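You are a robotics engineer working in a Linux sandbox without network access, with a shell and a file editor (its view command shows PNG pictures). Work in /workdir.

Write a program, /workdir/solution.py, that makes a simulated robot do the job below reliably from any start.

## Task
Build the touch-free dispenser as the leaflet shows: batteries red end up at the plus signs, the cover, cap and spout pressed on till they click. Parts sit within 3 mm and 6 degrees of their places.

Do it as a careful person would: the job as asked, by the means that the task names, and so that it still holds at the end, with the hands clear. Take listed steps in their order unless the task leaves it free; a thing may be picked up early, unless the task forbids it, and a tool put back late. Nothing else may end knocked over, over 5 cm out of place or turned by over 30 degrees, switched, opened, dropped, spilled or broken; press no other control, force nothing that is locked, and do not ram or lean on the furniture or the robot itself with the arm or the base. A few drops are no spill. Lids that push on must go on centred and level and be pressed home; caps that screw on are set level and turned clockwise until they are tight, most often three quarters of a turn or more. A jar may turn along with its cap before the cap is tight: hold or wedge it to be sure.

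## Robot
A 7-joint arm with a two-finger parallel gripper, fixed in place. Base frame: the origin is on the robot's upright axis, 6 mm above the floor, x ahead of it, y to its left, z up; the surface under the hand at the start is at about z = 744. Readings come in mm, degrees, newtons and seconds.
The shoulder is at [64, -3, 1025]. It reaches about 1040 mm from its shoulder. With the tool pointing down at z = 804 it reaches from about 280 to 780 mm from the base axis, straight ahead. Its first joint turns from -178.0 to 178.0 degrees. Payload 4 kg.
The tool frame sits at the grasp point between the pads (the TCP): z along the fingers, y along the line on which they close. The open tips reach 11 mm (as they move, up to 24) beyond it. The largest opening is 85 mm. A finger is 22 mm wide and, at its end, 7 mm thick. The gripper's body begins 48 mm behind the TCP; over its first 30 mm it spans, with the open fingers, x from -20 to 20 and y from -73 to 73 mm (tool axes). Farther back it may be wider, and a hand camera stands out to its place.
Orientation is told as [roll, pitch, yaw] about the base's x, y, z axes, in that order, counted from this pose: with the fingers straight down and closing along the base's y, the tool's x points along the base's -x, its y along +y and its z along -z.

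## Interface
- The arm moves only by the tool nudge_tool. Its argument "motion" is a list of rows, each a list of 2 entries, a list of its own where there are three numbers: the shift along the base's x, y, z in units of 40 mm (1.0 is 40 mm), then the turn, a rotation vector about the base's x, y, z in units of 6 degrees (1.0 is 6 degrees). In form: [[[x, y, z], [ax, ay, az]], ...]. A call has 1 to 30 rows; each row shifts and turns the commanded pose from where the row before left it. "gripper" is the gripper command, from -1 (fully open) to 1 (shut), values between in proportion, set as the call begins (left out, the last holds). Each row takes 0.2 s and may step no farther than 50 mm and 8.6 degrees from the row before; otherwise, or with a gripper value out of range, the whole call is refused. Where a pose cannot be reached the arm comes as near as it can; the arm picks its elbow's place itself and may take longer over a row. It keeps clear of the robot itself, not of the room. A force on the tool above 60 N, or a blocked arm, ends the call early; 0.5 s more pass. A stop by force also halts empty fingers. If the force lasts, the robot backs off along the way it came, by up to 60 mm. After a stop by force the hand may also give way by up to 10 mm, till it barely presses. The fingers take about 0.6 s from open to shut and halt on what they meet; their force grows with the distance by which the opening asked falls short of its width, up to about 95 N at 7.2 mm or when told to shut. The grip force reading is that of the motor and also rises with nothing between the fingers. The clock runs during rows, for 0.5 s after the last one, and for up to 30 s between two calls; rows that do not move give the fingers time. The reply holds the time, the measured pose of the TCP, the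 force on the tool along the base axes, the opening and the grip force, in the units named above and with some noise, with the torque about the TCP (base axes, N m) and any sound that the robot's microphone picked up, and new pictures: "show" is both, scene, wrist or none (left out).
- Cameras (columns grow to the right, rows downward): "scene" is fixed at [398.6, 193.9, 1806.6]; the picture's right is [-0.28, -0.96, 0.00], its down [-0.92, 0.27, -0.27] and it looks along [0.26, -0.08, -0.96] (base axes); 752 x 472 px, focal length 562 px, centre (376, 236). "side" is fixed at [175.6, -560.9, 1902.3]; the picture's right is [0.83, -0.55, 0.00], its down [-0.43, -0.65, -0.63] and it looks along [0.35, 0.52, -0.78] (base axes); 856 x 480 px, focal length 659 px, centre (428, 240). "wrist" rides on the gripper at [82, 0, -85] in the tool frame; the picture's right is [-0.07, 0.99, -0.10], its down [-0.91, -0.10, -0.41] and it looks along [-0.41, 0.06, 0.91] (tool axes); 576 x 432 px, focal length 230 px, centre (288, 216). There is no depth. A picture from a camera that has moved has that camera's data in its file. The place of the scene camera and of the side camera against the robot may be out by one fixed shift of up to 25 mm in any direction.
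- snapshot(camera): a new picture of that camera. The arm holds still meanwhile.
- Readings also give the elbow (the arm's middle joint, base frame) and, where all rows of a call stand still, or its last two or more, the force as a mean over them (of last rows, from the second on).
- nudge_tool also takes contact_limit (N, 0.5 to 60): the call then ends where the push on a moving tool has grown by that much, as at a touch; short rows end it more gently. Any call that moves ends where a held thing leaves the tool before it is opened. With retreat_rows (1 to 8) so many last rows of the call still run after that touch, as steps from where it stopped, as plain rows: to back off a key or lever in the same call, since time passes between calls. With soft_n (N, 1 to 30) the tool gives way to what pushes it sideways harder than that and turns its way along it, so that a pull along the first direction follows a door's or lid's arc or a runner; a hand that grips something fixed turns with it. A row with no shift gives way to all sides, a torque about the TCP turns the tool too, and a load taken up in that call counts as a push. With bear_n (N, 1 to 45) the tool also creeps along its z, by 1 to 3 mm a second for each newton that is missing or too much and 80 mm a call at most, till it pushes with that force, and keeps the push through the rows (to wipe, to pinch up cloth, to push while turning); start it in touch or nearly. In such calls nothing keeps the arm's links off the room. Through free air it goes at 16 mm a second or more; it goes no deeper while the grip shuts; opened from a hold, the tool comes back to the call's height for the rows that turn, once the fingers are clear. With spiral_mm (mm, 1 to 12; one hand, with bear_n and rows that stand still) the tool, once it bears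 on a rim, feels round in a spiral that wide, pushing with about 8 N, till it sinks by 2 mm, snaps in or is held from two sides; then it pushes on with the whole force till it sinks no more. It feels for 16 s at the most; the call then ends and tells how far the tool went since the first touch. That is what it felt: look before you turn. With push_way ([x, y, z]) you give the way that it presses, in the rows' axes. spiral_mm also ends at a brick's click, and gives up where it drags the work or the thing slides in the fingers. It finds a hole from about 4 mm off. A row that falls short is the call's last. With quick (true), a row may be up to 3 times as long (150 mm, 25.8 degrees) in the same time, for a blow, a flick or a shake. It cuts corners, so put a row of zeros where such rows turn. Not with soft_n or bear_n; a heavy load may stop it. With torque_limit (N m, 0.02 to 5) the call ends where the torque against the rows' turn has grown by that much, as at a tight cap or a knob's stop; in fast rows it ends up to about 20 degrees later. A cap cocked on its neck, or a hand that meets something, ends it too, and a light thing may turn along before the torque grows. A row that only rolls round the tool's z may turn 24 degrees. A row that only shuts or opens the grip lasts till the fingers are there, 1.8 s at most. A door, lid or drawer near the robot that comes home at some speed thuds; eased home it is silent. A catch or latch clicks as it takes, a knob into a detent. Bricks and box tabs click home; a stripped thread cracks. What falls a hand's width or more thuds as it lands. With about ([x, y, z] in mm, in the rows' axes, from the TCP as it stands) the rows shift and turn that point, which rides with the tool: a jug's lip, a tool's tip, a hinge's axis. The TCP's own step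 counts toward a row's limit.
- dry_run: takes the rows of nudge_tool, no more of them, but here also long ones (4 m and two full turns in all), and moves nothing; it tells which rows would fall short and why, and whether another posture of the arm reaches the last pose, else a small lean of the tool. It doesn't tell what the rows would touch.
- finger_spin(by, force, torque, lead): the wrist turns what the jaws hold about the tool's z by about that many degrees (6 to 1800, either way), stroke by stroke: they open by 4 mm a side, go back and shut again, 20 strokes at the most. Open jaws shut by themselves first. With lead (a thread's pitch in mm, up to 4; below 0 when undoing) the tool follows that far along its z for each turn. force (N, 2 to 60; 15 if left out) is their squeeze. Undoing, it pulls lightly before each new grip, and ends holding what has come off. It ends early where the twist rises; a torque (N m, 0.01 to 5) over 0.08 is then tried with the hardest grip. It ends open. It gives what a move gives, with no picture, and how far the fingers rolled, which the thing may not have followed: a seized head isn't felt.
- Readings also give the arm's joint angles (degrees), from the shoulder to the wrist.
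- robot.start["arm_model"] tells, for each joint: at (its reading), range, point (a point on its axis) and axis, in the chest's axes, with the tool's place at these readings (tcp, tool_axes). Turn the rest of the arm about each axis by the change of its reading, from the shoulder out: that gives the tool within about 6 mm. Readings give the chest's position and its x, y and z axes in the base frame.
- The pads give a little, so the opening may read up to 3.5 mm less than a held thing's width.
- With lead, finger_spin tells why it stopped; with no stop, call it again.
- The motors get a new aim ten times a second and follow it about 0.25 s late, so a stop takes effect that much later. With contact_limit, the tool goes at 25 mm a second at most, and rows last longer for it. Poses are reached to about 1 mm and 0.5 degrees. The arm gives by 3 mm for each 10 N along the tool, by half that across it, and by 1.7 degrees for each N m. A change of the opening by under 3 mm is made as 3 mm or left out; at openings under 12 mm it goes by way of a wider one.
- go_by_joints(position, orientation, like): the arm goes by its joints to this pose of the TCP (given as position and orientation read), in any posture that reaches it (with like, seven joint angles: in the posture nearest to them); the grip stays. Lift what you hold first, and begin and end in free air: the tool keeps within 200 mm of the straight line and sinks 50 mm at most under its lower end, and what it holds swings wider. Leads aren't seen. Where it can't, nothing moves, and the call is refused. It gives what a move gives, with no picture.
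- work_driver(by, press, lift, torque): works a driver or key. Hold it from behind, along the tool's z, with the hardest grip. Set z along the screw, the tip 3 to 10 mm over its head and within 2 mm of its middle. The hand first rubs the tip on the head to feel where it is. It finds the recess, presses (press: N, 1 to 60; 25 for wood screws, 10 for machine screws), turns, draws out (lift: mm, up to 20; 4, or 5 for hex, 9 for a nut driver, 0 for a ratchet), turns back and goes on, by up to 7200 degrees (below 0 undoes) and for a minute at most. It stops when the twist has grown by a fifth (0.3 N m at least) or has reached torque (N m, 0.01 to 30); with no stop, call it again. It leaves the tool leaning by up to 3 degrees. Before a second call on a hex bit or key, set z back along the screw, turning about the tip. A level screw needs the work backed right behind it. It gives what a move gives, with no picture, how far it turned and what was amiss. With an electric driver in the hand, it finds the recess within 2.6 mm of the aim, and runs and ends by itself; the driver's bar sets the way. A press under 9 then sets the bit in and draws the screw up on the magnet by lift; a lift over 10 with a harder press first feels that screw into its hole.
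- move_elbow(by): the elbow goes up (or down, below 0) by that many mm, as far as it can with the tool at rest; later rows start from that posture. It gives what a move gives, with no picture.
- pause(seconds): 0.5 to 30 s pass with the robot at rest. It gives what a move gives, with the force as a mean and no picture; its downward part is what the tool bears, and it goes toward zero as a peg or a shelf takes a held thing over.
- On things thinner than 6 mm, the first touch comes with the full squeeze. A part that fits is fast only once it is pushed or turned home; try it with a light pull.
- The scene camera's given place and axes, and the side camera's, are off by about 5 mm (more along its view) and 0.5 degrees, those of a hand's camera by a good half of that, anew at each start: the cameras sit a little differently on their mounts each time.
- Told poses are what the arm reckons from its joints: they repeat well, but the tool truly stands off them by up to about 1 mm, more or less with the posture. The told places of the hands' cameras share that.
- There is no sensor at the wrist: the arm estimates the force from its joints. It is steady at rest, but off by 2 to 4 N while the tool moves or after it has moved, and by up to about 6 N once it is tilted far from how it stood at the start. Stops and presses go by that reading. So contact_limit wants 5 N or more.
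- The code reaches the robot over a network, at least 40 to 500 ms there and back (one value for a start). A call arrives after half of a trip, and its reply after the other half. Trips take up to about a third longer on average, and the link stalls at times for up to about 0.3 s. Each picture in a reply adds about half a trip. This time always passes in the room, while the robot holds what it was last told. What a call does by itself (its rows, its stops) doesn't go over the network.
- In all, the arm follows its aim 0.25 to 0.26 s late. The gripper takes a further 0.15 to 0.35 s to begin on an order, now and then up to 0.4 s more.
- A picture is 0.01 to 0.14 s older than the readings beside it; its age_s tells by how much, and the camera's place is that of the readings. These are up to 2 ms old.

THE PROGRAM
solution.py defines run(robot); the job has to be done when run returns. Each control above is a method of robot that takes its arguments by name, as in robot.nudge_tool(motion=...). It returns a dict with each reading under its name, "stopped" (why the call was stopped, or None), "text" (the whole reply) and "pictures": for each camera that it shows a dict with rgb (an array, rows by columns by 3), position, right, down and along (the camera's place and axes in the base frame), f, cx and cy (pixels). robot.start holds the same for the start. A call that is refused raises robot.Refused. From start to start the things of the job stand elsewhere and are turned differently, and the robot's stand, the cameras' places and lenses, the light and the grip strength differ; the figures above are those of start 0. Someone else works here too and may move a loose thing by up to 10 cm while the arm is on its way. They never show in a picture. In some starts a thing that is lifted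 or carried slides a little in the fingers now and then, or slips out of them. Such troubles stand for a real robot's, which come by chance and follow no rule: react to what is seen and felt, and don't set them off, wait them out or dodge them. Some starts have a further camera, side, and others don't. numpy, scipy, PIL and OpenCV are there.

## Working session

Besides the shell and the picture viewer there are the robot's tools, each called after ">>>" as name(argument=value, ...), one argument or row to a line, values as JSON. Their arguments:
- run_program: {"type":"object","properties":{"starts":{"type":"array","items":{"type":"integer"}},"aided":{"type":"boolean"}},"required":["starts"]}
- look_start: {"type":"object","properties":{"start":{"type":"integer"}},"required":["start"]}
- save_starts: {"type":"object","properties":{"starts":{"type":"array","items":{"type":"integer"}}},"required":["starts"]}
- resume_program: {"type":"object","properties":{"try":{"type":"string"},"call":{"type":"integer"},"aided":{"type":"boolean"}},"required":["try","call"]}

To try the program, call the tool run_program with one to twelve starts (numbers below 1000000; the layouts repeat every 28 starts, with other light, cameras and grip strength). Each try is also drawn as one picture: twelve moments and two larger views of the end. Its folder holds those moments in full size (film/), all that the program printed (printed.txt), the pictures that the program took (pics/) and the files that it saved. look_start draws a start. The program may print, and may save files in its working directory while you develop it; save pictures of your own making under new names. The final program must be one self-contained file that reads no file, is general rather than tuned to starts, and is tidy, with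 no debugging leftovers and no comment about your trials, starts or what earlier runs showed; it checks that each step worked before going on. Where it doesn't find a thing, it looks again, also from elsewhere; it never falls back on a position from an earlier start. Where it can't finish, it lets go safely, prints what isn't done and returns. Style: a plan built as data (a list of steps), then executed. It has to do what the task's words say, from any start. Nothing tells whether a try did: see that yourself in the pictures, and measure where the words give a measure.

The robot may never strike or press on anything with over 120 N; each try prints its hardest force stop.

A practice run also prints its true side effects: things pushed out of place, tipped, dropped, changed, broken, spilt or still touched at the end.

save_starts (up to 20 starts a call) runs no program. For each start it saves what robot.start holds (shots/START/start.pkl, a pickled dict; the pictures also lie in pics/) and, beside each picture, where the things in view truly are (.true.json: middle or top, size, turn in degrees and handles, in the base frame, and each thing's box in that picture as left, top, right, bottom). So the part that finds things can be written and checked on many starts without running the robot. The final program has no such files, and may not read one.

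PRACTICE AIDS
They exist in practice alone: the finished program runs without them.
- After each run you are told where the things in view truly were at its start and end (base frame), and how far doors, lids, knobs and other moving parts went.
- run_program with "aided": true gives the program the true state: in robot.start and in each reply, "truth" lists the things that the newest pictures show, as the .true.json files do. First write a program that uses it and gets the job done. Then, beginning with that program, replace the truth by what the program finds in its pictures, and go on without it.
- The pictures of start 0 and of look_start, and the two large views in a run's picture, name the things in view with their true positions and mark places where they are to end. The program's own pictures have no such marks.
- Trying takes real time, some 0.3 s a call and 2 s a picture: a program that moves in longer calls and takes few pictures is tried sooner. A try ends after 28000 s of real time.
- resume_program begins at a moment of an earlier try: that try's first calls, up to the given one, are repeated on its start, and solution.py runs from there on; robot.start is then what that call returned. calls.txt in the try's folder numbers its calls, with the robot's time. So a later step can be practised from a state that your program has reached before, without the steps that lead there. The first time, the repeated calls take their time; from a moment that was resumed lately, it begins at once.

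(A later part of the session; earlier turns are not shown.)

View /workdir/v/kv.png

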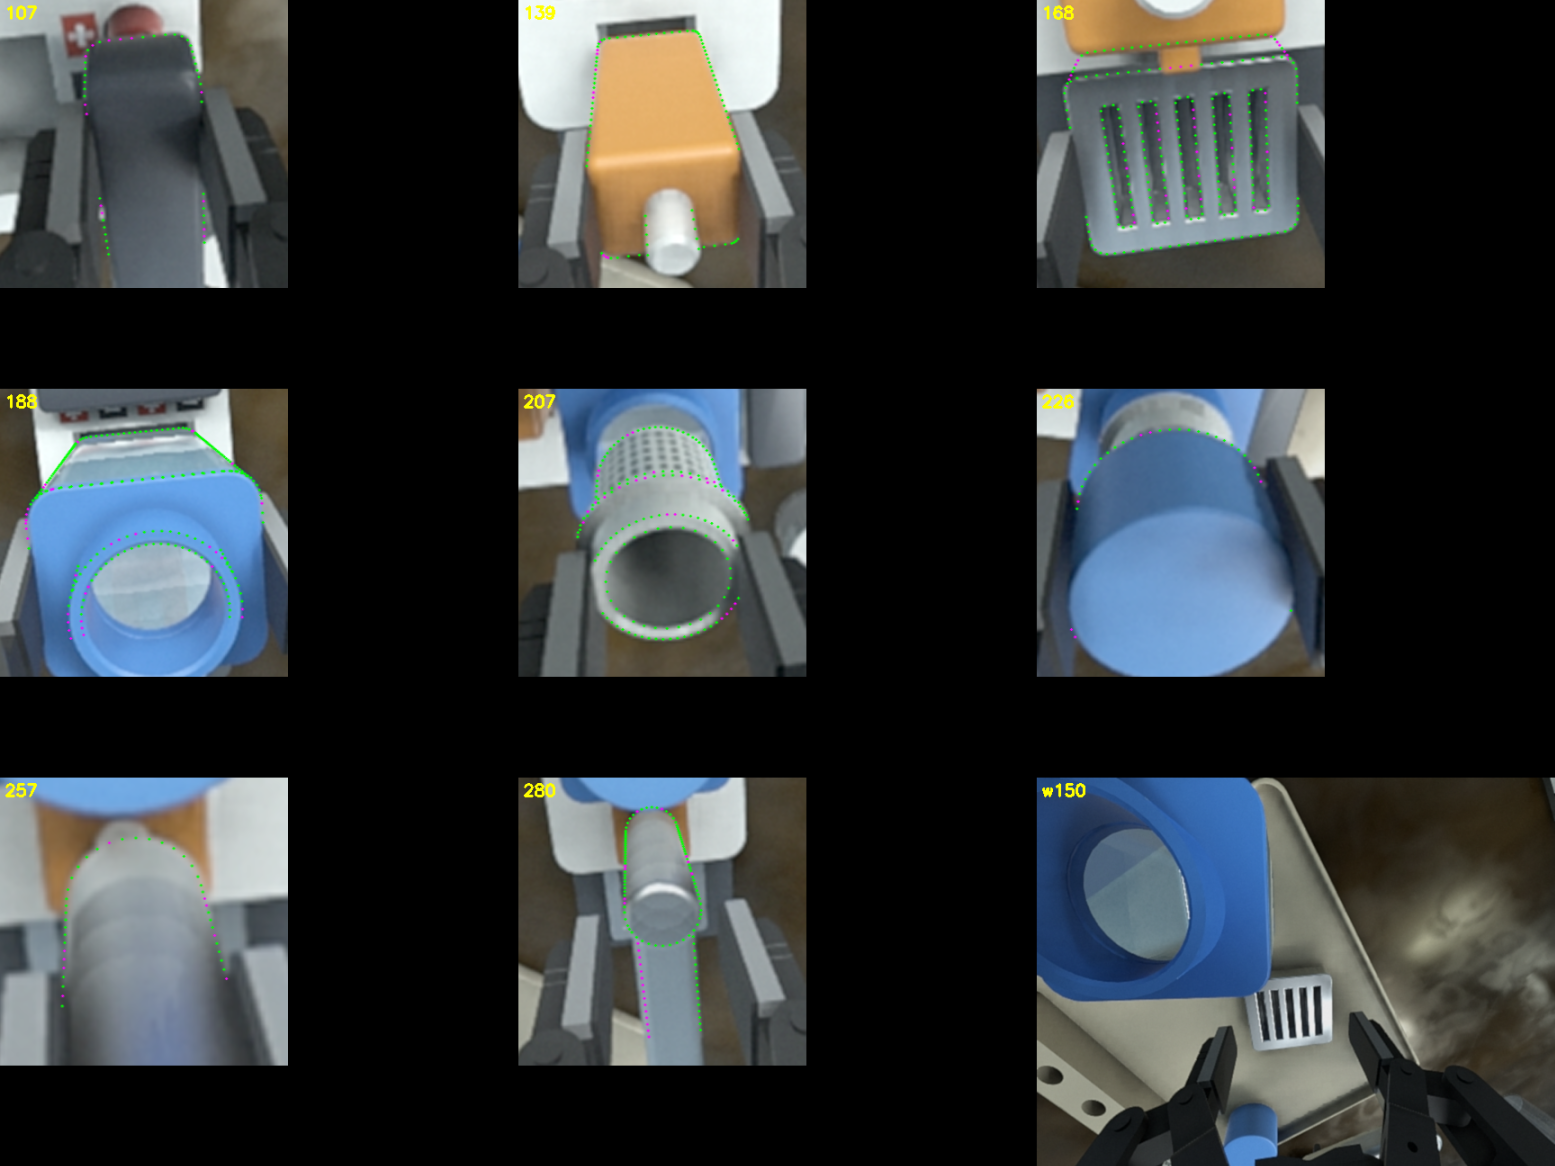

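```bash
cd /workdir && cat > solution.py <<'E'
def run(robot):
    S=[[0,0,0],[0,0,0]]
    p=lambda r:print(r['t'],r['position'],r['orientation'],r['wrist_force'],r['ft_torque'],r['stopped'],[l for l in r['text'].split('\n') if l.split(':')[0] not in r],[(t['centre'],t['tilt']) for t in r.get('truth',[]) if t['name'] in('pump cartridge','dispenser base')])
    p(robot.start); print(list(robot.start))
    p(robot.nudge_tool(motion=[S]*2,bear_n=10,spiral_mm=2.5,push_way=[0,0,-1],show='wrist'))
    p(robot.nudge_tool(motion=[S]*2))
E
```

```text
(no output)
```

>>> resume_program(
  try="013_start1",
  call=133,
  aided=true,
)

```text
start 1: the program ran to its end; ended at 327 s after 2 calls; force stops 0; side effects: td pump is still touched; picture: runs/014_start1/film.png
truly, at the start (base frame, mm): dispenser base middle [627.0, -96.0, 782.0], turned -75.0 degrees; battery middle [629.0, 256.0, 782.0], turned -12.0 degrees; battery middle [596.0, 236.0, 782.0], turned -89.0 degrees; battery middle [613.0, 188.0, 782.0], turned 71.0 degrees; battery middle [605.0, 153.0, 782.0], turned 100.0 degrees; drip grille middle [747.0, 118.0, 765.0], turned -106.0 degrees; pump cartridge middle [664.0, 128.0, 794.0], turned -27.0 degrees; soap tank middle [797.0, 201.0, 807.0], turned -139.0 degrees; tank strainer middle [571.0, 100.0, 776.0], turned -178.0 degrees; battery cover middle [683.0, 203.0, 763.0], turned -96.0 degrees; tank cap middle [665.0, 70.0, 770.0], turned -111.0 degrees; dispenser spout middle [742.0, 59.0, 791.0], turned -103.0 degrees; bottle cap middle [588.0, -445.0, 833.0], turned -145.0 degrees; jar lid middle [585.0, -318.0, 781.0], turned -47.0 degrees; travel jar middle [585.0, -318.0, 768.0], turned -47.0 degrees; medium travel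 bottle middle [588.0, -445.0, 795.0], turned -145.0 degrees
truly, at the end (base frame, mm): dispenser base middle [627.0, -96.0, 782.0], turned -75.0 degrees; battery middle [711.0, -63.0, 796.0], turned -72.0 degrees; battery middle [721.0, -99.0, 796.0], turned 166.0 degrees; battery middle [717.0, -80.0, 796.0], turned 41.0 degrees; battery middle [707.0, -45.0, 796.0], turned -5.0 degrees; drip grille middle [747.0, 118.0, 765.0], turned -106.0 degrees; pump cartridge middle [615.0, -100.0, 826.0], turned -75.0 degrees; soap tank middle [797.0, 201.0, 807.0], turned -139.0 degrees; tank strainer middle [571.0, 100.0, 776.0], turned -178.0 degrees; battery cover middle [714.0, -72.0, 821.0], turned 105.0 degrees; tank cap middle [665.0, 70.0, 770.0], turned -111.0 degrees; dispenser spout middle [742.0, 59.0, 791.0], turned -103.0 degrees; jar lid middle [585.0, -318.0, 781.0], turned -47.0 degrees; travel jar middle [585.0, -318.0, 768.0], turned -47.0 degrees; dosing cup middle [823.0, -238.0, 776.0], turned -81.0 degrees; sponge middle [740.0, -342.0, 768.0]
truly, parts that move: white spray button slides from 0 (shut) to 5 (open) mm: -0 at the start, -0 to -0 on the way, -0 at the end; blue spray button slides from 0 (shut) to 5 (open) mm: -0 at the start, -0 to -0 on the way, -0 at the end
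307.8 [617.2, -98.7, 870.6] [0.1, 0.2, -164.8] [1.8, 0.3, 0.2] [0.0, 0.19, 0.07] stopped in row 5: the force on the tool changed by as much as was asked; the commanded pose now lies on the row's line, as far along as the tool got [] [([627.0, -96.0, 782.0], 0), ([614.0, -99.0, 846.0], 0)]
['stopped', 'text', 't', 'position', 'orientation', 'wrist_force', 'ft_torque', 'finger_gap', 'gripper_force', 'joint angles', 'elbow', "joints allow a turn about the tool's z of", 'chest position', 'chest axes', 'stopped in row 5', 'truth', 'pictures', 'arm_model']
325.2 [617.9, -99.1, 850.4] [0.1, -0.1, -164.8] [-2.3, 4.1, 5.9] [-0.09, 0.27, 0.07] None [] [([627.0, -96.0, 782.0], 0), ([615.0, -100.0, 826.0], 1)]
326.6 [617.9, -99.1, 850.3] [0.1, 0.0, -164.8] [-2.5, 4.3, 6.7] [-0.1, 0.3, 0.07] None [] [([627.0, -96.0, 782.0], 0), ([615.0, -100.0, 826.0], 1)]
```

>>> resume_program(
  try="013_start15",
  call=90,
  aided=true,
)

```text
start 15: the program ran to its end; ended at 255 s after 2 calls; force stops 0; side effects: td cell1 is still touched; picture: runs/015_start15/film.png
truly, at the start (base frame, mm): dispenser base middle [621.0, 76.0, 788.0], turned -99.0 degrees; battery middle [545.0, 388.0, 789.0], turned 77.0 degrees; battery middle [545.0, 353.0, 789.0], turned -87.0 degrees; battery middle [545.0, 317.0, 789.0], turned -59.0 degrees; battery middle [544.0, 282.0, 789.0], turned -77.0 degrees; drip grille middle [696.0, 288.0, 771.0], turned 16.0 degrees; pump cartridge middle [584.0, 279.0, 800.0], turned -4.0 degrees; soap tank middle [713.0, 365.0, 814.0], turned -9.0 degrees; tank strainer middle [531.0, 212.0, 783.0], turned 32.0 degrees; battery cover middle [600.0, 360.0, 770.0], turned -116.0 degrees; tank cap middle [602.0, 228.0, 776.0],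 turned -146.0 degrees; dispenser spout middle [700.0, 219.0, 798.0], turned -91.0 degrees; bottle cap middle [593.0, -257.0, 839.0], turned -48.0 degrees; jar lid middle [587.0, -115.0, 787.0], turned 21.0 degrees; travel jar middle [587.0, -115.0, 774.0], turned 21.0 degrees; medium travel bottle middle [593.0, -257.0, 801.0], turned -48.0 degrees
truly, at the end (base frame, mm): dispenser base middle [621.0, 76.0, 788.0], turned -99.0 degrees; battery middle [713.0, 71.0, 803.0], turned -141.0 degrees; battery middle [707.0, 35.0, 803.0], turned 8.0 degrees; battery middle [715.0, 91.0, 803.0], turned -23.0 degrees; battery middle [710.0, 53.0, 803.0], turned 19.0 degrees; drip grille middle [696.0, 289.0, 771.0], turned 16.0 degrees; pump cartridge middle [584.0, 279.0, 800.0], turned -4.0 degrees; soap tank middle [713.0, 365.0, 814.0], turned -9.0 degrees; tank strainer middle [531.0, 212.0, 783.0], turned 32.0 degrees; battery cover middle [600.0, 360.0, 770.0], turned -116.0 degrees; tank cap middle [602.0, 228.0, 776.0], turned -146.0 degrees; dispenser spout middle [700.0, 219.0, 797.0], turned -91.0 degrees; dosing cup middle [770.0, -18.0, 782.0], turned -107.0 degrees; sponge middle [693.0, -115.0, 774.0]; jar lid middle [587.0, -115.0, 787.0], turned 21.0 degrees; funnel middle [805.0, -227.0, 795.0], turned 161.0 degrees
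truly, parts that move: white spray button slides from 0 (shut) to 5 (open) mm: -0 at the start, -0 to -0 on the way, -0 at the end; blue spray button slides from 0 (shut) to 5 (open) mm: -0 at the start, -0 to -0 on the way, -0 at the end
245.7 [707.2, 34.9, 885.4] [-0.1, -0.5, -99.1] [0.4, 0.2, 0.7] [0.07, -0.04, 0.0] stopped in row 5: the force on the tool changed by as much as was asked; the commanded pose now lies on the row's line, as far along as the tool got [] [([621.0, 76.0, 788.0], 0), ([584.0, 279.0, 800.0], 0)]
['stopped', 'text', 't', 'position', 'orientation', 'wrist_force', 'ft_torque', 'finger_gap', 'gripper_force', 'joint angles', 'elbow', "joints allow a turn about the tool's z of", 'chest position', 'chest axes', 'stopped in row 5', 'truth', 'pictures', 'arm_model']
252.9 [707.1, 36.0, 844.7] [0.1, 0.8, -98.9] [-0.2, -1.9, 2.0] [0.18, 0.15, 0.11] stopped in row 2: it sank and bears again, or is held from two sides; the commanded pose is now the measured one [] [([621.0, 76.0, 788.0], 0), ([584.0, 279.0, 800.0], 0)]
254.5 [707.2, 36.0, 844.7] [0.1, 0.8, -98.9] [0.0, -1.3, 1.7] [0.23, 0.19, 0.1] None [] [([621.0, 76.0, 788.0], 0), ([584.0, 279.0, 800.0], 0)]
```

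```bash
cd /workdir && cat mk.sh && wc -l src/*.py dev/*.py && cat src/00* src/10_geometry.py src/20_shapes.py src/25_things.py
```

```text
#!/bin/sh
cd /workdir
if [ "$1" = final ]; then cat src/*.py | grep -v '#dev$' > solution.py; else cat src/*.py dev/hooks.py $1 > solution.py; fi
python -c "import ast;ast.parse(open('solution.py').read())"; wc -l solution.py
   196 src/10_geometry.py
    29 src/20_shapes.py
    67 src/25_things.py
   168 src/30_edges.py
   109 src/35_find.py
   169 src/40_arm.py
   120 src/45_grips.py
   160 src/50_bench.py
   216 src/60_build.py
     5 dev/a1.py
     5 dev/a10.py
    13 dev/a11.py
    10 dev/a12.py
     7 dev/a13.py
    13 dev/a2.py
    13 dev/a3.py
     4 dev/a4.py
    33 dev/a5.py
     9 dev/a6.py
    10 dev/a7.py
    14 dev/a8.py
    13 dev/a9.py
    32 dev/b1.py
    20 dev/b2.py
    54 dev/base.py
    17 dev/e1.py
    41 dev/hooks.py
    12 dev/kv.py
    47 dev/lib.py
    15 dev/lib2.py
    13 dev/m1.py
     9 dev/m10.py
    18 dev/m2.py
     6 dev/m3.py
     9 dev/m4.py
     3 dev/m5.py
    50 dev/m6.py
    17 dev/m7.py
    35 dev/m8.py
    40 dev/m9.py
    10 dev/mont.py
    28 dev/survey.py
    24 dev/util.py
  1883 total
"""Builds the touch-free dispenser in the order of its leaflet.

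The parts are found by fitting their known shapes to the edges in the wrist
camera's pictures. Lengths are in mm, angles in degrees, forces in N; a pose is
a 4 x 4 matrix in the robot's base frame unless its name says otherwise.
"""
import functools
import itertools
from collections import namedtuple

import cv2
import numpy as np
from scipy.spatial.transform import Rotation


# ------------------------------------------------------------------ geometry

def shift(x=0.0, y=0.0, z=0.0):
    pose = np.eye(4)
    pose[:3, 3] = x, y, z
    return pose


def turn(x=0.0, y=0.0, z=0.0):
    """The pose of a rotation vector."""
    pose = np.eye(4)
    pose[:3, :3] = cv2.Rodrigues(np.radians([float(x), float(y), float(z)]))[0]
    return pose


def upright(x, y, z, yaw=0.0):
    return shift(x, y, z) @ turn(z=yaw)


def inverse(pose):
    back = np.eye(4)
    back[:3, :3] = pose[:3, :3].T
    back[:3, 3] = -pose[:3, :3].T @ pose[:3, 3]
    return back


def moved(pose, points):
    return np.asarray(points, float) @ pose[:3, :3].T + pose[:3, 3]


def placed(pose, point):
    """The same attitude at another point."""
    return shift(*(np.asarray(point) - pose[:3, 3])) @ pose


def about(point, rotation):
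    """A rotation about a point."""
    return shift(*point) @ rotation @ shift(*-np.asarray(point))


def rotation_between(start, end):
    return Rotation.from_matrix(end[:3, :3] @ start[:3, :3].T).as_rotvec(degrees=True)


def norm(vector):
    return np.linalg.norm(vector, axis=-1)


def dot(one, other):
    return (np.asarray(one) * other).sum(-1)


def unit(vector):
    return vector / np.maximum(norm(vector), 1e-9)[..., None]


def ramp(value, low, high):
    return np.clip((value - low) / (high - low), 0, 1)


def wrap(angle, period=360.0):
    return (angle + period / 2) % period - period / 2


def heading(vector):
    return np.degrees(np.arctan2(vector[..., 1], vector[..., 0]))


def angle_between(one, other):
    return np.degrees(np.arccos(np.clip(dot(one, other), -1, 1)))


def outline(width, depth, radius):
    """The corners of a rounded rectangle, counter-clockwise."""
    steps = 8 if min(width, depth) <= 2 * radius + 1e-6 else 4
    corners = []
    for quarter, signs in enumerate([(1, 1), (-1, 1), (-1, -1), (1, -1)]):
        angles = (quarter + np.linspace(0, 1, steps + 1)) * np.pi / 2
        centre = np.maximum([width / 2 - radius, depth / 2 - radius], 1e-3) * signs
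        corners.append(centre + max(radius, 1e-2) * np.c_[np.cos(angles), np.sin(angles)])
    return np.vstack(corners)


def edge_samples(starts, ends, one_face, other_face):
    """Rows of point, direction, the two faces' normals and length along the given edges."""
    lengths = norm(ends - starts)
    counts = np.ceil(lengths / 2.5 - 0.04).astype(int)
    edge = np.repeat(np.arange(len(counts)), counts)
    along = np.concatenate([(np.arange(count) + 0.5) / max(count, 1) for count in counts])
    points = starts[edge] + along[:, None] * (ends - starts)[edge]
    return np.c_[points, unit(ends - starts)[edge], one_face[edge], other_face[edge],
                 lengths[edge] / counts[edge]]


def mark(width, depth, radius, z, x=0.0, y=0.0):
    """The edge samples of an opening or a label in a top face."""
    ring = outline(width, depth, radius) + (x, y)
    ring = np.c_[ring, np.full(len(ring), z)]
    up = np.tile([0.0, 0.0, 1.0], (len(ring), 1))
    return edge_samples(ring, np.roll(ring, -1, 0), up, 0 * up)


class Solid:
    """A box with rounded corners, or a cylinder, whose two rims may be rounded too."""

    def __init__(self, width, depth, radius, low, high, x=0.0, y=0.0, top=0.0, foot=0.0, paint=None):
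        arc = np.radians([0, 30, 60, 90])
        rings = [(foot - foot * np.sin(a), low + foot - foot * np.cos(a)) for a in (arc if foot else [0])]
        rings += [(top - top * np.cos(a), high - top + top * np.sin(a)) for a in (arc if top else [0])]
        here = np.array([np.insert(outline(width - 2 * inset, depth - 2 * inset, radius - inset) + (x, y), 2, z, 1)
                         for inset, z in rings])
        onward = np.roll(here, -1, 1)
        sides = unit(np.cross(unit(onward - here)[1:] + unit(onward - here)[:-1], here[1:] - here[:-1]))
        up = np.tile([0.0, 0.0, 1.0], (1, here.shape[1], 1))
        faces = np.concatenate([-up, sides, up])
        edges = [(here, onward, faces[:-1], faces[1:]), (here[:-1], here[1:], sides, np.roll(sides, 1, 1))]
        self.edges = np.vstack([edge_samples(*(part.reshape(-1, 3) for part in kind)) for kind in edges])
        self.normals = np.unique(faces.reshape(-1, 3).round(3), axis=0)
        self.offsets = (here.reshape(-1, 3) @ self.normals.T).max(0)
        self.centre = np.array([x, y, (low + high) / 2])
        self.half = np.array([width, depth, high - low]) / 2
        self.radius, self.paint, self.corners = radius, paint, here.reshape(-1, 3)
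        rim = mark(width, depth, radius, 0)[::2]
        walls = [rim[:, :3] + self.half * (0, 0, level) for level in np.linspace(-0.8, 0.8, 7)]
        ends = [rim[:, :3] * size + self.half * (0, 0, side) for side in (1, -1) for size in (0.35, 0.7)]
        self.skin = self.centre + np.vstack(walls + ends)
        self.skin_normals = np.vstack([np.cross(rim[:, 3:6], (0, 0, 1))] * len(walls)
                                      + [np.sign(end * (0, 0, 1)) for end in ends])

    def distance(self, points):
        """How far the points lie outside; negative inside."""
        over = np.abs(points - self.centre) - self.half
        flat = over[..., :2] + self.radius
        side = norm(np.maximum(flat, 0)) + np.minimum(flat.max(-1), 0) - self.radius
        both = np.stack([side, over[..., 2]], -1)
        return norm(np.maximum(both, 0)) + np.minimum(both.max(-1), 0)

    def hides(self, points, eye, margin):
        """Which of the points it hides from the eye, when grown by the margin."""
        rays = eye - points
        near = norm(np.cross(unit(rays), self.centre - eye)) < norm(self.half) + abs(margin)
        room = self.offsets + margin - points[near] @ self.normals.T
        rate = rays[near] @ self.normals.T + 1e-9
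        enter = np.where(rate < 0, room / rate, 0).max(1, initial=0)
        leave = np.where(rate > 0, room / rate, 1).min(1, initial=1)
        near[near] = enter < leave
        return near


def rod(diameter, low, high, **more):
    return Solid(diameter, diameter, diameter / 2, low, high, **more)


def ring(diameter, z, x=0.0, y=0.0):
    return mark(diameter, diameter, diameter / 2, z, x, y)


class Shape:
    """A thing made of solids, with marks on their tops."""

    def __init__(self, solids, marks=()):
        self.solids = solids
        features = [solid.edges for solid in solids] + list(marks)
        self.edges = np.vstack([np.insert(edges, 13, number, 1) for number, edges in enumerate(features)])
        self.corners = np.vstack([solid.corners for solid in solids])
        self.middle, self.height = (self.corners.min(0) + self.corners.max(0)) / 2, self.corners[:, 2].max()

    def distance(self, points):
        return np.min([solid.distance(points) for solid in self.solids], 0)

    def hides(self, points, eye, margin):
        return np.any([solid.hides(points, eye, margin) for solid in self.solids], 0)

    def edges_seen_from(self, eye):
        """The samples of its silhouette, sharp edges and marks that an eye sees."""
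        rays = eye - self.edges[:, :3]
        one, other = self.edges[:, 6:9], self.edges[:, 9:12]
        sees_one, sees_other = (rays * one).sum(1) > 0, (rays * other).sum(1) > 0
        sharp = (one * other).sum(1) < 0.5
        edges = self.edges[(sees_one != sees_other) | (sharp & sees_one)]
        return edges[~self.hides(edges[:, :3] + 0.3 * unit(edges[:, 6:9] + edges[:, 9:12]), eye, 0.0)]


# ------------------------------------------------------------------ the hand

FULLY_OPEN = 85.0
DOWN = turn(y=180)


def tip_reach(gap):
    """How far the fingertips stand beyond the TCP; they swing forward as they shut."""
    return np.sqrt(57.5 ** 2 - (gap / 2 - 5.5) ** 2) - 33.1


@functools.cache
def gripper_shape(gap):
    """The gripper in the tool's frame, at a whole number of mm."""
    tip, half = tip_reach(gap), gap / 2
    swing = turn(x=41.2 - np.degrees(np.arcsin((half - 4.9) / 57.1)))
    knuckle, driver = np.array([half + 25.2, tip - 51]), moved(swing, (0, 31.5, -4.1))[1:] + (30.6, -83)
    finger = [(22, half, half + 7, tip - 38, tip), (16, half + 7, half + 13.5, tip - 44, tip - 6),
              (36, half, half + 14, tip - 56, tip - 39), (27, half + 8, half + 28, tip - 58, tip - 44.5),
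              (39, 0, half * 0.7 + 16, -86, tip - 54)]
    finger += [(27, 0, y + 7, z - 8, z + 4) for y, z in np.linspace(knuckle, driver, 5)]
    return Shape([Solid(width, outer - inner, 0.5, low, high, y=side * (inner + outer) / 2)
                  for width, inner, outer, low, high in finger for side in (1, -1)] + [Solid(40, 80, 6, -105, -48)])


WRIST = Shape([rod(78, -150, -103), rod(92, -300, -150), Solid(36, 32, 2, -122, -90, x=88),
               Solid(28, 32, 2, -126, -86, x=-45), Solid(50, 100, 10, -175, -145, x=55)])


# ---------------------------------------------------------------- the things

# Nominal sizes; the whole kit is larger or smaller by one factor, which is measured.
# The base's y runs from its drip tray to its batteries.
ROUGH_FLOOR = 748.0
DECK, PLINTH, TRAY_FLOOR = 58.0, 14.4, 4.0
WELLS, WELL_Y, SIGN_Y = (-27.0, -9.0, 9.0, 27.0), 53.1, 39.1
TANK_Y, PUMP_Y, GRILLE_Y = 5.1, -44.9, -103.9

BASE = Shape(
    [Solid(90.3, 140.3, 11, PLINTH, DECK), Solid(91.5, 210.7, 11.6, 0, PLINTH, y=-34.4, paint="dark")],
    [ring(15, DECK, x, WELL_Y) for x in WELLS] + [mark(13.1, 8.9, 0, DECK, x, SIGN_Y) for x in WELLS]
    + [mark(57.2, 51.1, 0, DECK, y=TANK_Y), mark(33.1, 29.1, 0, DECK, y=PUMP_Y),
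       mark(57.3, 53.2, 0, PLINTH, y=GRILLE_Y)])
TRAY = Shape([Solid(230, 250, 12, 0, TRAY_FLOOR), Solid(132, 30, 4.5, TRAY_FLOOR, 26, x=-29, y=-85)],
             [mark(230.3, 250.4, 12, 11.5)])
TRAY_RIM = Shape([Solid(230, 4, 0, 0, 12, y=y) for y in (-123, 123)]
                 + [Solid(4, 250, 0, 0, 12, x=x) for x in (-113, 113)])
BATTERY = Shape([rod(13.9, 0, 2.2, foot=0.7, paint="pale"), rod(13.9, 2.2, 37, paint="green"),
                 rod(13.9, 37, 49.1, paint="red"), rod(5.2, 49.1, 50.4)])
COVER = Shape([Solid(79.8, 22.9, 4.3, 0, 14.4, top=1.5, paint="dark")])
PUMP = Shape([Solid(31.7, 27.6, 2.6, 0, 59.8, top=2.3, foot=2.3, paint="orange"),
              Solid(5.6, 4.6, 0.3, 0, 58.6, y=-15.6, paint="orange"), rod(9.8, 59.8, 73, top=0.8, paint="pale")])
GRILLE = Shape([Solid(56, 52, 4.5, 0, 16.7)], [mark(4.1, 35.8, 0, 16.7, x) for x in (-18, -9, 0, 9, 18)])
TANK = Shape([Solid(56, 50, 7.5, 0, 83), Solid(56, 49.8, 7, 83, 85.5, top=0.8, paint="blue"), rod(36.4, 85.5, 98.8)],
             [ring(31, 98.8)])
STRAINER = Shape([rod(28.6, 0, 30, foot=3.5), rod(35.4, 30, 31.5), rod(28.8, 31.5, 39.8)],
                 [ring(23.4, 39.8)])
CAP = Shape([rod(42.3, 0, 27, top=1.0, paint="blue")])
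SPOUT = Shape([rod(21.8, 0, 70, top=1.5), Solid(16.4, 64, 3, 56.3, 69.3, y=-36, top=3, foot=3)])

# A kind of part looks alike in so many turns about its z. Each of its holds is a solid
# that the pads may squeeze, with the yaw at which they then close along y.
Kind = namedtuple("Kind", "name shape turns holds")
ROUND = 24
KINDS = {kind.name: kind for kind in [
    Kind("tank", TANK, 2, ((TANK.solids[0], 0), (TANK.solids[0], 90),
                           *((TANK.solids[2], yaw) for yaw in range(0, 180, 30)))),
    Kind("spout", SPOUT, 1, ((SPOUT.solids[0], 90), (SPOUT.solids[1], 90))),
    Kind("pump", PUMP, 1, ((PUMP.solids[0], 90),)),
    Kind("cap", CAP, ROUND, ((CAP.solids[0], 0),)),
    Kind("strainer", STRAINER, ROUND, ((STRAINER.solids[2], 0), (STRAINER.solids[0], 0))),
    Kind("grille", GRILLE, 2, ((GRILLE.solids[0], 0), (GRILLE.solids[0], 90))),
    Kind("cover", COVER, 2, ((COVER.solids[0], 0),)),
    Kind("battery", BATTERY, ROUND, ((rod(13.9, 0.5, 49), 0),))]}

# A step takes a part to its seat, a pose in the base's frame. Over the last `stroke` mm the part
# is guided by what it goes into or onto.
Step = namedtuple("Step", "name kind seat stroke clicks")


def plan_for(plus_signs):
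    """The leaflet's steps, given which battery wells bear a plus sign."""
    red_down = about(BATTERY.middle, turn(x=180))
    return [
        *(Step(f"battery {number + 1}", KINDS["battery"],
               shift(x, WELL_Y, 18) @ (np.eye(4) if plus else red_down), 40, False)
          for number, (x, plus) in enumerate(zip(WELLS, plus_signs))),
        Step("cover", KINDS["cover"], shift(0, WELL_Y, DECK), 11, True),
        Step("pump", KINDS["pump"], shift(0, PUMP_Y, 22), 36, False),
        Step("grille", KINDS["grille"], shift(0, GRILLE_Y, 7), 7.5, False),
        Step("tank", KINDS["tank"], shift(0, TANK_Y, 34), 24, False),
        Step("strainer", KINDS["strainer"], shift(0, TANK_Y, 102.8), 30, False),
        Step("cap", KINDS["cap"], shift(0, TANK_Y, 119.5), 23, True),
        Step("spout", KINDS["spout"], shift(0, PUMP_Y, 82), 13, True)]cat: 'src/00*': No such file or directory
```

```bash
cd /workdir && cat src/30_edges.py src/35_find.py
```

```text
# ------------------------------------------------------- fitting shapes to edges

Body = namedtuple("Body", "shape pose scale")
Trace = namedtuple("Trace", "points features weights pixels normals")


def middle_of(body):
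    return moved(body.pose, body.shape.middle * body.scale)


def corners_of(body):
    return moved(body.pose, body.shape.corners * body.scale)


def resting(shape, scale, point, attitude):
    """A body that rests in an attitude with its middle over a point of a level surface."""
    body = Body(shape, placed(attitude, (0, 0, 0)), scale)
    return body._replace(pose=placed(attitude, point - np.r_[middle_of(body)[:2], corners_of(body)[:, 2].min()]))


class View:
    """A picture with its camera's pose and, for the wrist camera, the hand's."""

    def __init__(self, picture, mount=np.eye(4), tool=None, gap=None):
        self.rgb = np.asarray(picture["rgb"])
        self.smooth = cv2.GaussianBlur(self.rgb.astype(np.float32), (0, 0), 0.6)
        self.focal = picture["f"]
        self.centre = np.array([picture["cx"], picture["cy"]]) - 0.5
        self.told = shift(*picture["position"])
        self.told[:3, :3] = np.c_[picture["right"], picture["down"], picture["along"]]
        self.mount, self.tool, self.gap = mount, tool, gap

    @property
    def pose(self):
        return self.told @ self.mount

    @property
    def eye(self):
        return self.pose[:3, 3]

    def image_of(self, local):
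        return self.centre + self.focal * local[..., :2] / np.maximum(local[..., 2:], 1.0)

    def pixels(self, points):
        return self.image_of(moved(inverse(self.pose), points))

    def on_level(self, pixels, z):
        """Where the pixels' rays meet a level plane."""
        flat = (np.asarray(pixels, float) - self.centre) / self.focal
        rays = np.insert(flat, 2, 1.0, -1) @ self.pose[:3, :3].T
        return self.eye + rays * (z - self.eye[2]) / np.minimum(rays[..., 2:], -1e-3)

    def frames(self, pixels, border=4):
        size = np.array(self.rgb.shape[1::-1])
        return ((pixels > border) & (pixels < size - 1 - border)).all(-1)

    def shows(self, points, others=(), margin=-0.3):
        """Which points are in the picture and hidden neither by the gripper nor by other bodies."""
        shown = self.frames(self.pixels(points))
        gripper = [] if self.tool is None else [Body(gripper_shape(round(self.gap)), self.tool, 1.0)]
        for bodies, growth in ((gripper, margin + 0.8), (others, margin)):
            for shape, pose, scale in bodies:
                local = moved(inverse(pose), np.vstack([points[shown], self.eye])) / scale
                shown[shown] = ~shape.hides(local[:-1], local[-1], growth)
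        return shown

    def colours(self, pixels):
        if pixels.size == 0:
            return np.zeros(pixels.shape[:-1] + (3,), np.float32)
        grid = pixels.astype(np.float32).reshape(len(pixels), -1, 2)
        colours = cv2.remap(self.smooth, grid, None, cv2.INTER_CUBIC, borderMode=cv2.BORDER_REPLICATE)
        return colours.reshape(pixels.shape[:-1] + (3,))

    def trace(self, body, others=()):
        """The edge samples of a body that should show in this picture."""
        edges = body.shape.edges_seen_from(moved(inverse(body.pose), self.eye) / body.scale)
        edges = edges[self.shows(moved(body.pose, edges[:, :3] * body.scale), others)]
        pixels, onward = (self.pixels(moved(body.pose, (edges[:, :3] + step * edges[:, 3:6]) * body.scale))
                          for step in (0.0, 0.1))
        weights = np.minimum(edges[:, 12] * norm(onward - pixels) / 0.4, 1.0)
        return Trace(edges[:, :3], edges[:, 13].astype(int), weights, pixels, unit(onward - pixels)[:, ::-1] * (1, -1))

    def edge_offsets(self, trace, reach):
        """For each sample, how many pixels along its normal an edge lies, and how clear it is."""
        steps = np.arange(-reach - 1.0, reach + 1.01, 0.25)
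        line = trace.pixels[:, None] + steps[:, None] * trace.normals[:, None]
        beside = trace.normals[:, None, ::-1] * (1, -1)
        profile = sum(self.colours(line + side * beside) for side in (-1.2, 0.0, 1.2)) / 3
        rise = norm(profile[:, 6:] - profile[:, :-6])
        before, here, after, steps = rise[:, :-2], rise[:, 1:-1], rise[:, 2:], steps[4:-4]
        merit = np.where((here >= before) & (here > after), here / (here + 25) * np.exp(-(steps / reach) ** 2 / 2), 0)
        best = np.arange(len(merit)), merit.argmax(1)
        fine = (before - after)[best] / np.minimum((before + after - 2 * here)[best], -1e-6) / 8
        clear = np.clip((here[best] - 2.5) / 7, 0, 1) * (merit[best] > 0)
        return steps[best[1]] + np.clip(fine, -0.2, 0.2), clear


def support(body, views, others=(), within=0.9):
    """The share of a body's edges that show where they should; small features count nearly as much as large."""
    found, expected = np.zeros((2, int(body.shape.edges[-1, 13]) + 1))
    for view in views:
        trace = view.trace(body, others)
        offsets, clear = view.edge_offsets(trace, within + 0.6)
        np.add.at(found, trace.features, trace.weights * clear * (np.abs(offsets) < within))
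        np.add.at(expected, trace.features, trace.weights)
    return (found / (expected + 15)).sum() / max((expected / (expected + 15)).sum(), 0.8)


def fit_edges(bodies_at, spread, views, others=(), reaches=(5, 3, 2, 1.5)):
    """The parameters, about 0 within their spread, that lay the bodies' edges on the pictures'.

    bodies_at(parameters) gives one body for each view.
    """
    spread = np.asarray(spread, float)
    values = np.zeros(len(spread))
    cameras = [inverse(view.pose) for view in views]
    for reach in reaches:
        traces = [view.trace(body, others) for view, body in zip(views, bodies_at(values * spread))]
        found = [view.edge_offsets(trace, reach) for view, trace in zip(views, traces)]
        offsets = np.concatenate([offset for offset, _ in found])
        trust = np.concatenate([trace.weights * clear for trace, (_, clear) in zip(traces, found)])

        def misses(trial):
            return np.concatenate([
                ((view.image_of(moved(camera @ body.pose, trace.points * body.scale)) - trace.pixels)
                 * trace.normals).sum(1)
                for view, camera, trace, body in zip(views, cameras, traces, bodies_at(trial * spread))]) - offsets

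        miss = misses(values)
        slopes = np.stack([(misses(values + 0.01 * step) - miss) / 0.01 for step in np.eye(len(values))], 1)
        change = np.zeros(len(values))
        for width in np.geomspace(reach, max(reach / 5, 0.4), 6):
            weights = trust / (1 + ((miss + slopes @ change) / width) ** 2)
            change = -np.linalg.solve((slopes.T * weights) @ slopes + np.eye(len(values)),
                                      slopes.T @ (weights * miss) + values)
        values += change
    return values * spread


def nudged(pose, change, pivot=None):
    """A pose after a turn about a pivot (its own origin if none) and a shift."""
    return shift(*change[:3]) @ about(pose[:3, 3] if pivot is None else pivot, turn(*change[3:6])) @ pose


def adjusted(body, change, frame=None):
    """A body shifted and turned in a frame (level, at its middle, if none) and grown by a seventh number."""
    frame = shift(*middle_of(body)) if frame is None else frame
    pose = frame @ nudged(np.eye(4), change) @ inverse(frame) @ body.pose
    return Body(body.shape, pose, body.scale * (1 + sum(change[6:7])))


def fit_pose(body, views, spread, others=(), reaches=(5, 3, 2, 1.5), frame=None):
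    """A body laid on the pictures' edges; the spread is that of its shift, turn and growth."""
    change = fit_edges(lambda trial: [adjusted(body, trial, frame)] * len(views), spread, views, others, reaches)
    return adjusted(body, change, frame)


def fit_mount(body, views):
    """A body and the wrist camera's seat on the hand, fitted together to views from several sides."""
    def bodies_at(trial):
        fitted, back = adjusted(body, trial[6:]), inverse(nudged(np.eye(4), trial))
        return [fitted._replace(pose=view.pose @ back @ inverse(view.pose) @ fitted.pose) for view in views]

    change = fit_edges(bodies_at, (3, 3, 3, 0.4, 0.4, 0.4, 5, 5, 8, 0.05, 0.05, 2, 0.03), views,
                       reaches=(8, 5, 3, 2, 1.5, 1.5))
    return adjusted(body, change[6:]), views[0].mount @ nudged(np.eye(4), change)


# ------------------------------------------------------------ finding things

Sighting = namedtuple("Sighting", "merit body")
HUES = {"red": (6, 14, 0.45), "orange": (24, 14, 0.52), "green": (135, 50, 0.18), "blue": (218, 22, 0.32)}


def likeness(rgb, paint):
    """How well each colour, from 0 to 1, passes for a paint."""
    hue, saturation, value = cv2.cvtColor(np.clip(rgb, 1, 255).reshape(-1, 1, 3), cv2.COLOR_RGB2HSV)[:, 0].T
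    if paint == "dark":
        match = ramp(value, 150, 90) * ramp(saturation * value, 60, 35)
    elif paint == "pale":
        match = ramp(saturation, 0.6, 0.4)
    else:
        middle, span, vivid = HUES[paint]
        match = ramp(np.abs(wrap(hue - middle)), span * 1.5, span) * ramp(saturation, vivid * 0.65, vivid)
    return match.reshape(rgb.shape[:-1])


def paint_match(body, views, others=()):
    """How well the pictures show a body's colours where they should be."""
    matches = []
    for solid in (solid for solid in body.shape.solids if solid.paint):
        seen = []
        for view in views:
            eye = moved(inverse(body.pose), view.eye) / body.scale
            skin = solid.skin[solid.skin_normals @ unit(eye - solid.centre) > 0.25]
            for other in (other for other in body.shape.solids if other is not solid):
                skin = skin[~other.hides(skin, eye, 0.8)]
                if other.paint == solid.paint:
                    skin = skin[~other.hides(skin, 2 * solid.centre - eye, 0.8)]
            points = moved(body.pose, skin * body.scale)
            seen += list(view.colours(view.pixels(points[view.shows(points, others, margin=0.8)])))
        matches.append((likeness(np.array(seen), solid.paint).sum() + 3) / (len(seen) + 3) if len(seen) > 3 else None)
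    return min((match for match in matches if match is not None), default=0.2 if matches else 1.0)


def merit(body, views, others=()):
    return support(body, views, others) * ramp(paint_match(body, views, others), -0.2, 0.7)


def plan_view(views, centre, z, cell, count, paint):
    """The pictures laid on a level plane: maps of their edges' direction and of a paint."""
    line = (np.arange(count) - count // 2) * cell
    points = np.dstack(list(np.meshgrid(centre[0] + line, centre[1] + line)) + [np.full((count, count), z)])
    total, seen = np.zeros((count, count, 3), np.float32), np.zeros((count, count, 1), np.float32)
    for view in views:
        sparse = points[::6, ::6]
        shown = view.shows(sparse.reshape(-1, 3)).reshape(sparse.shape[:2])
        shown = cv2.resize(shown.astype(np.float32), (count, count))[..., None]
        image = cv2.GaussianBlur(view.colours(view.pixels(points)), (0, 0), 0.7)
        gx, gy = (cv2.Sobel(image, cv2.CV_32F, dx, 1 - dx, scale=0.125) for dx in (1, 0))
        energy = (gx * gx + gy * gy).sum(-1) + 16.0
        colour = likeness(image, paint) if paint else 0 * energy
        total += shown * np.dstack([(gx * gx - gy * gy).sum(-1) / energy, 2 * (gx * gy).sum(-1) / energy, colour])
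        seen += shown
    return total / (seen + 0.3)


def top_edges(body):
    """The edge samples that a body shows from above at its most telling height, and its paint there."""
    edges = body.shape.edges_seen_from(moved(inverse(body.pose), middle_of(body) + (0, 0, 400)) / body.scale)
    points, directions = moved(body.pose, edges[:, :3] * body.scale), edges[:, 3:6] @ body.pose[:3, :3].T
    level = np.abs(points[:, None, 2] - points[:, 2]) < 2.5
    keep = level[(level @ edges[:, 12]).argmax()]
    paints = [body.shape.solids[int(number)].paint for number in edges[keep, 13] if number < len(body.shape.solids)]
    return points[keep], directions[keep], edges[keep, 12], max(paints, key=paints.count, default=None)


def likely_places(body, views, radius, sweep, cell, number):
    """The best matches of a body's top when slid by up to radius and turned through sweep degrees."""
    points, directions, lengths, paint = top_edges(body)
    pivot = (points.min(0) + points.max(0)) / 2
    extent = int(norm(points - pivot).max() / cell) + 2
    room = int(radius / cell)
    maps = plan_view(views, pivot, pivot[2], cell, 2 * (room + extent) + 1, paint)
    turns = int(np.radians(sweep) * extent / 2.5) + 1
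    peaks = []
    for yaw in ((np.arange(turns) + 0.5) / turns - 0.5) * sweep:
        cells = np.rint(moved(turn(z=yaw), points - pivot)[:, :2] / cell).astype(np.int32) + extent
        angles = 2 * np.radians(heading(directions) + yaw + 90)
        stencil = np.zeros((2 * extent + 1, 2 * extent + 1, 3), np.float32)
        cv2.fillConvexPoly(stencil, cv2.convexHull(cells), (0, 0, 1))
        stencil *= 0.5 / stencil.sum()
        np.add.at(stencil, (cells[:, 1], cells[:, 0]),
                  np.c_[np.cos(angles), np.sin(angles), 0 * angles] * lengths[:, None] / lengths.sum())
        scores = cv2.matchTemplate(maps, stencil, cv2.TM_CCORR)
        for _ in range(number):
            _, score, _, spot = cv2.minMaxLoc(scores)
            peaks.append((score, (np.array(spot) - room) * cell, yaw))
            cv2.circle(scores, spot, 5, -1, -1)
    best = []
    for score, slide, yaw in sorted(peaks, key=lambda peak: -peak[0]):
        if len(best) < number and all(norm(slide - other) > 6 * cell or abs(wrap(yaw - angle)) > 30
                                      for other, angle in best):
            best.append((slide, yaw))
    return [body._replace(pose=shift(*slide) @ about(pivot, turn(z=yaw)) @ body.pose) for slide, yaw in best]


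def find(guesses, views, radius, sweep, spread, others=(), cell=1.0, number=5):
    """Sightings of a thing round the guessed bodies, the best first."""
    sightings = []
    for guess in guesses:
        for body in likely_places(guess, views, radius, sweep, cell, number):
            body = fit_pose(body, views, spread, others, (4, 2.5, 1.5))
            sightings.append(Sighting(merit(body, views, others), body))
    return sorted(sightings, key=lambda sighting: -sighting.merit)
```

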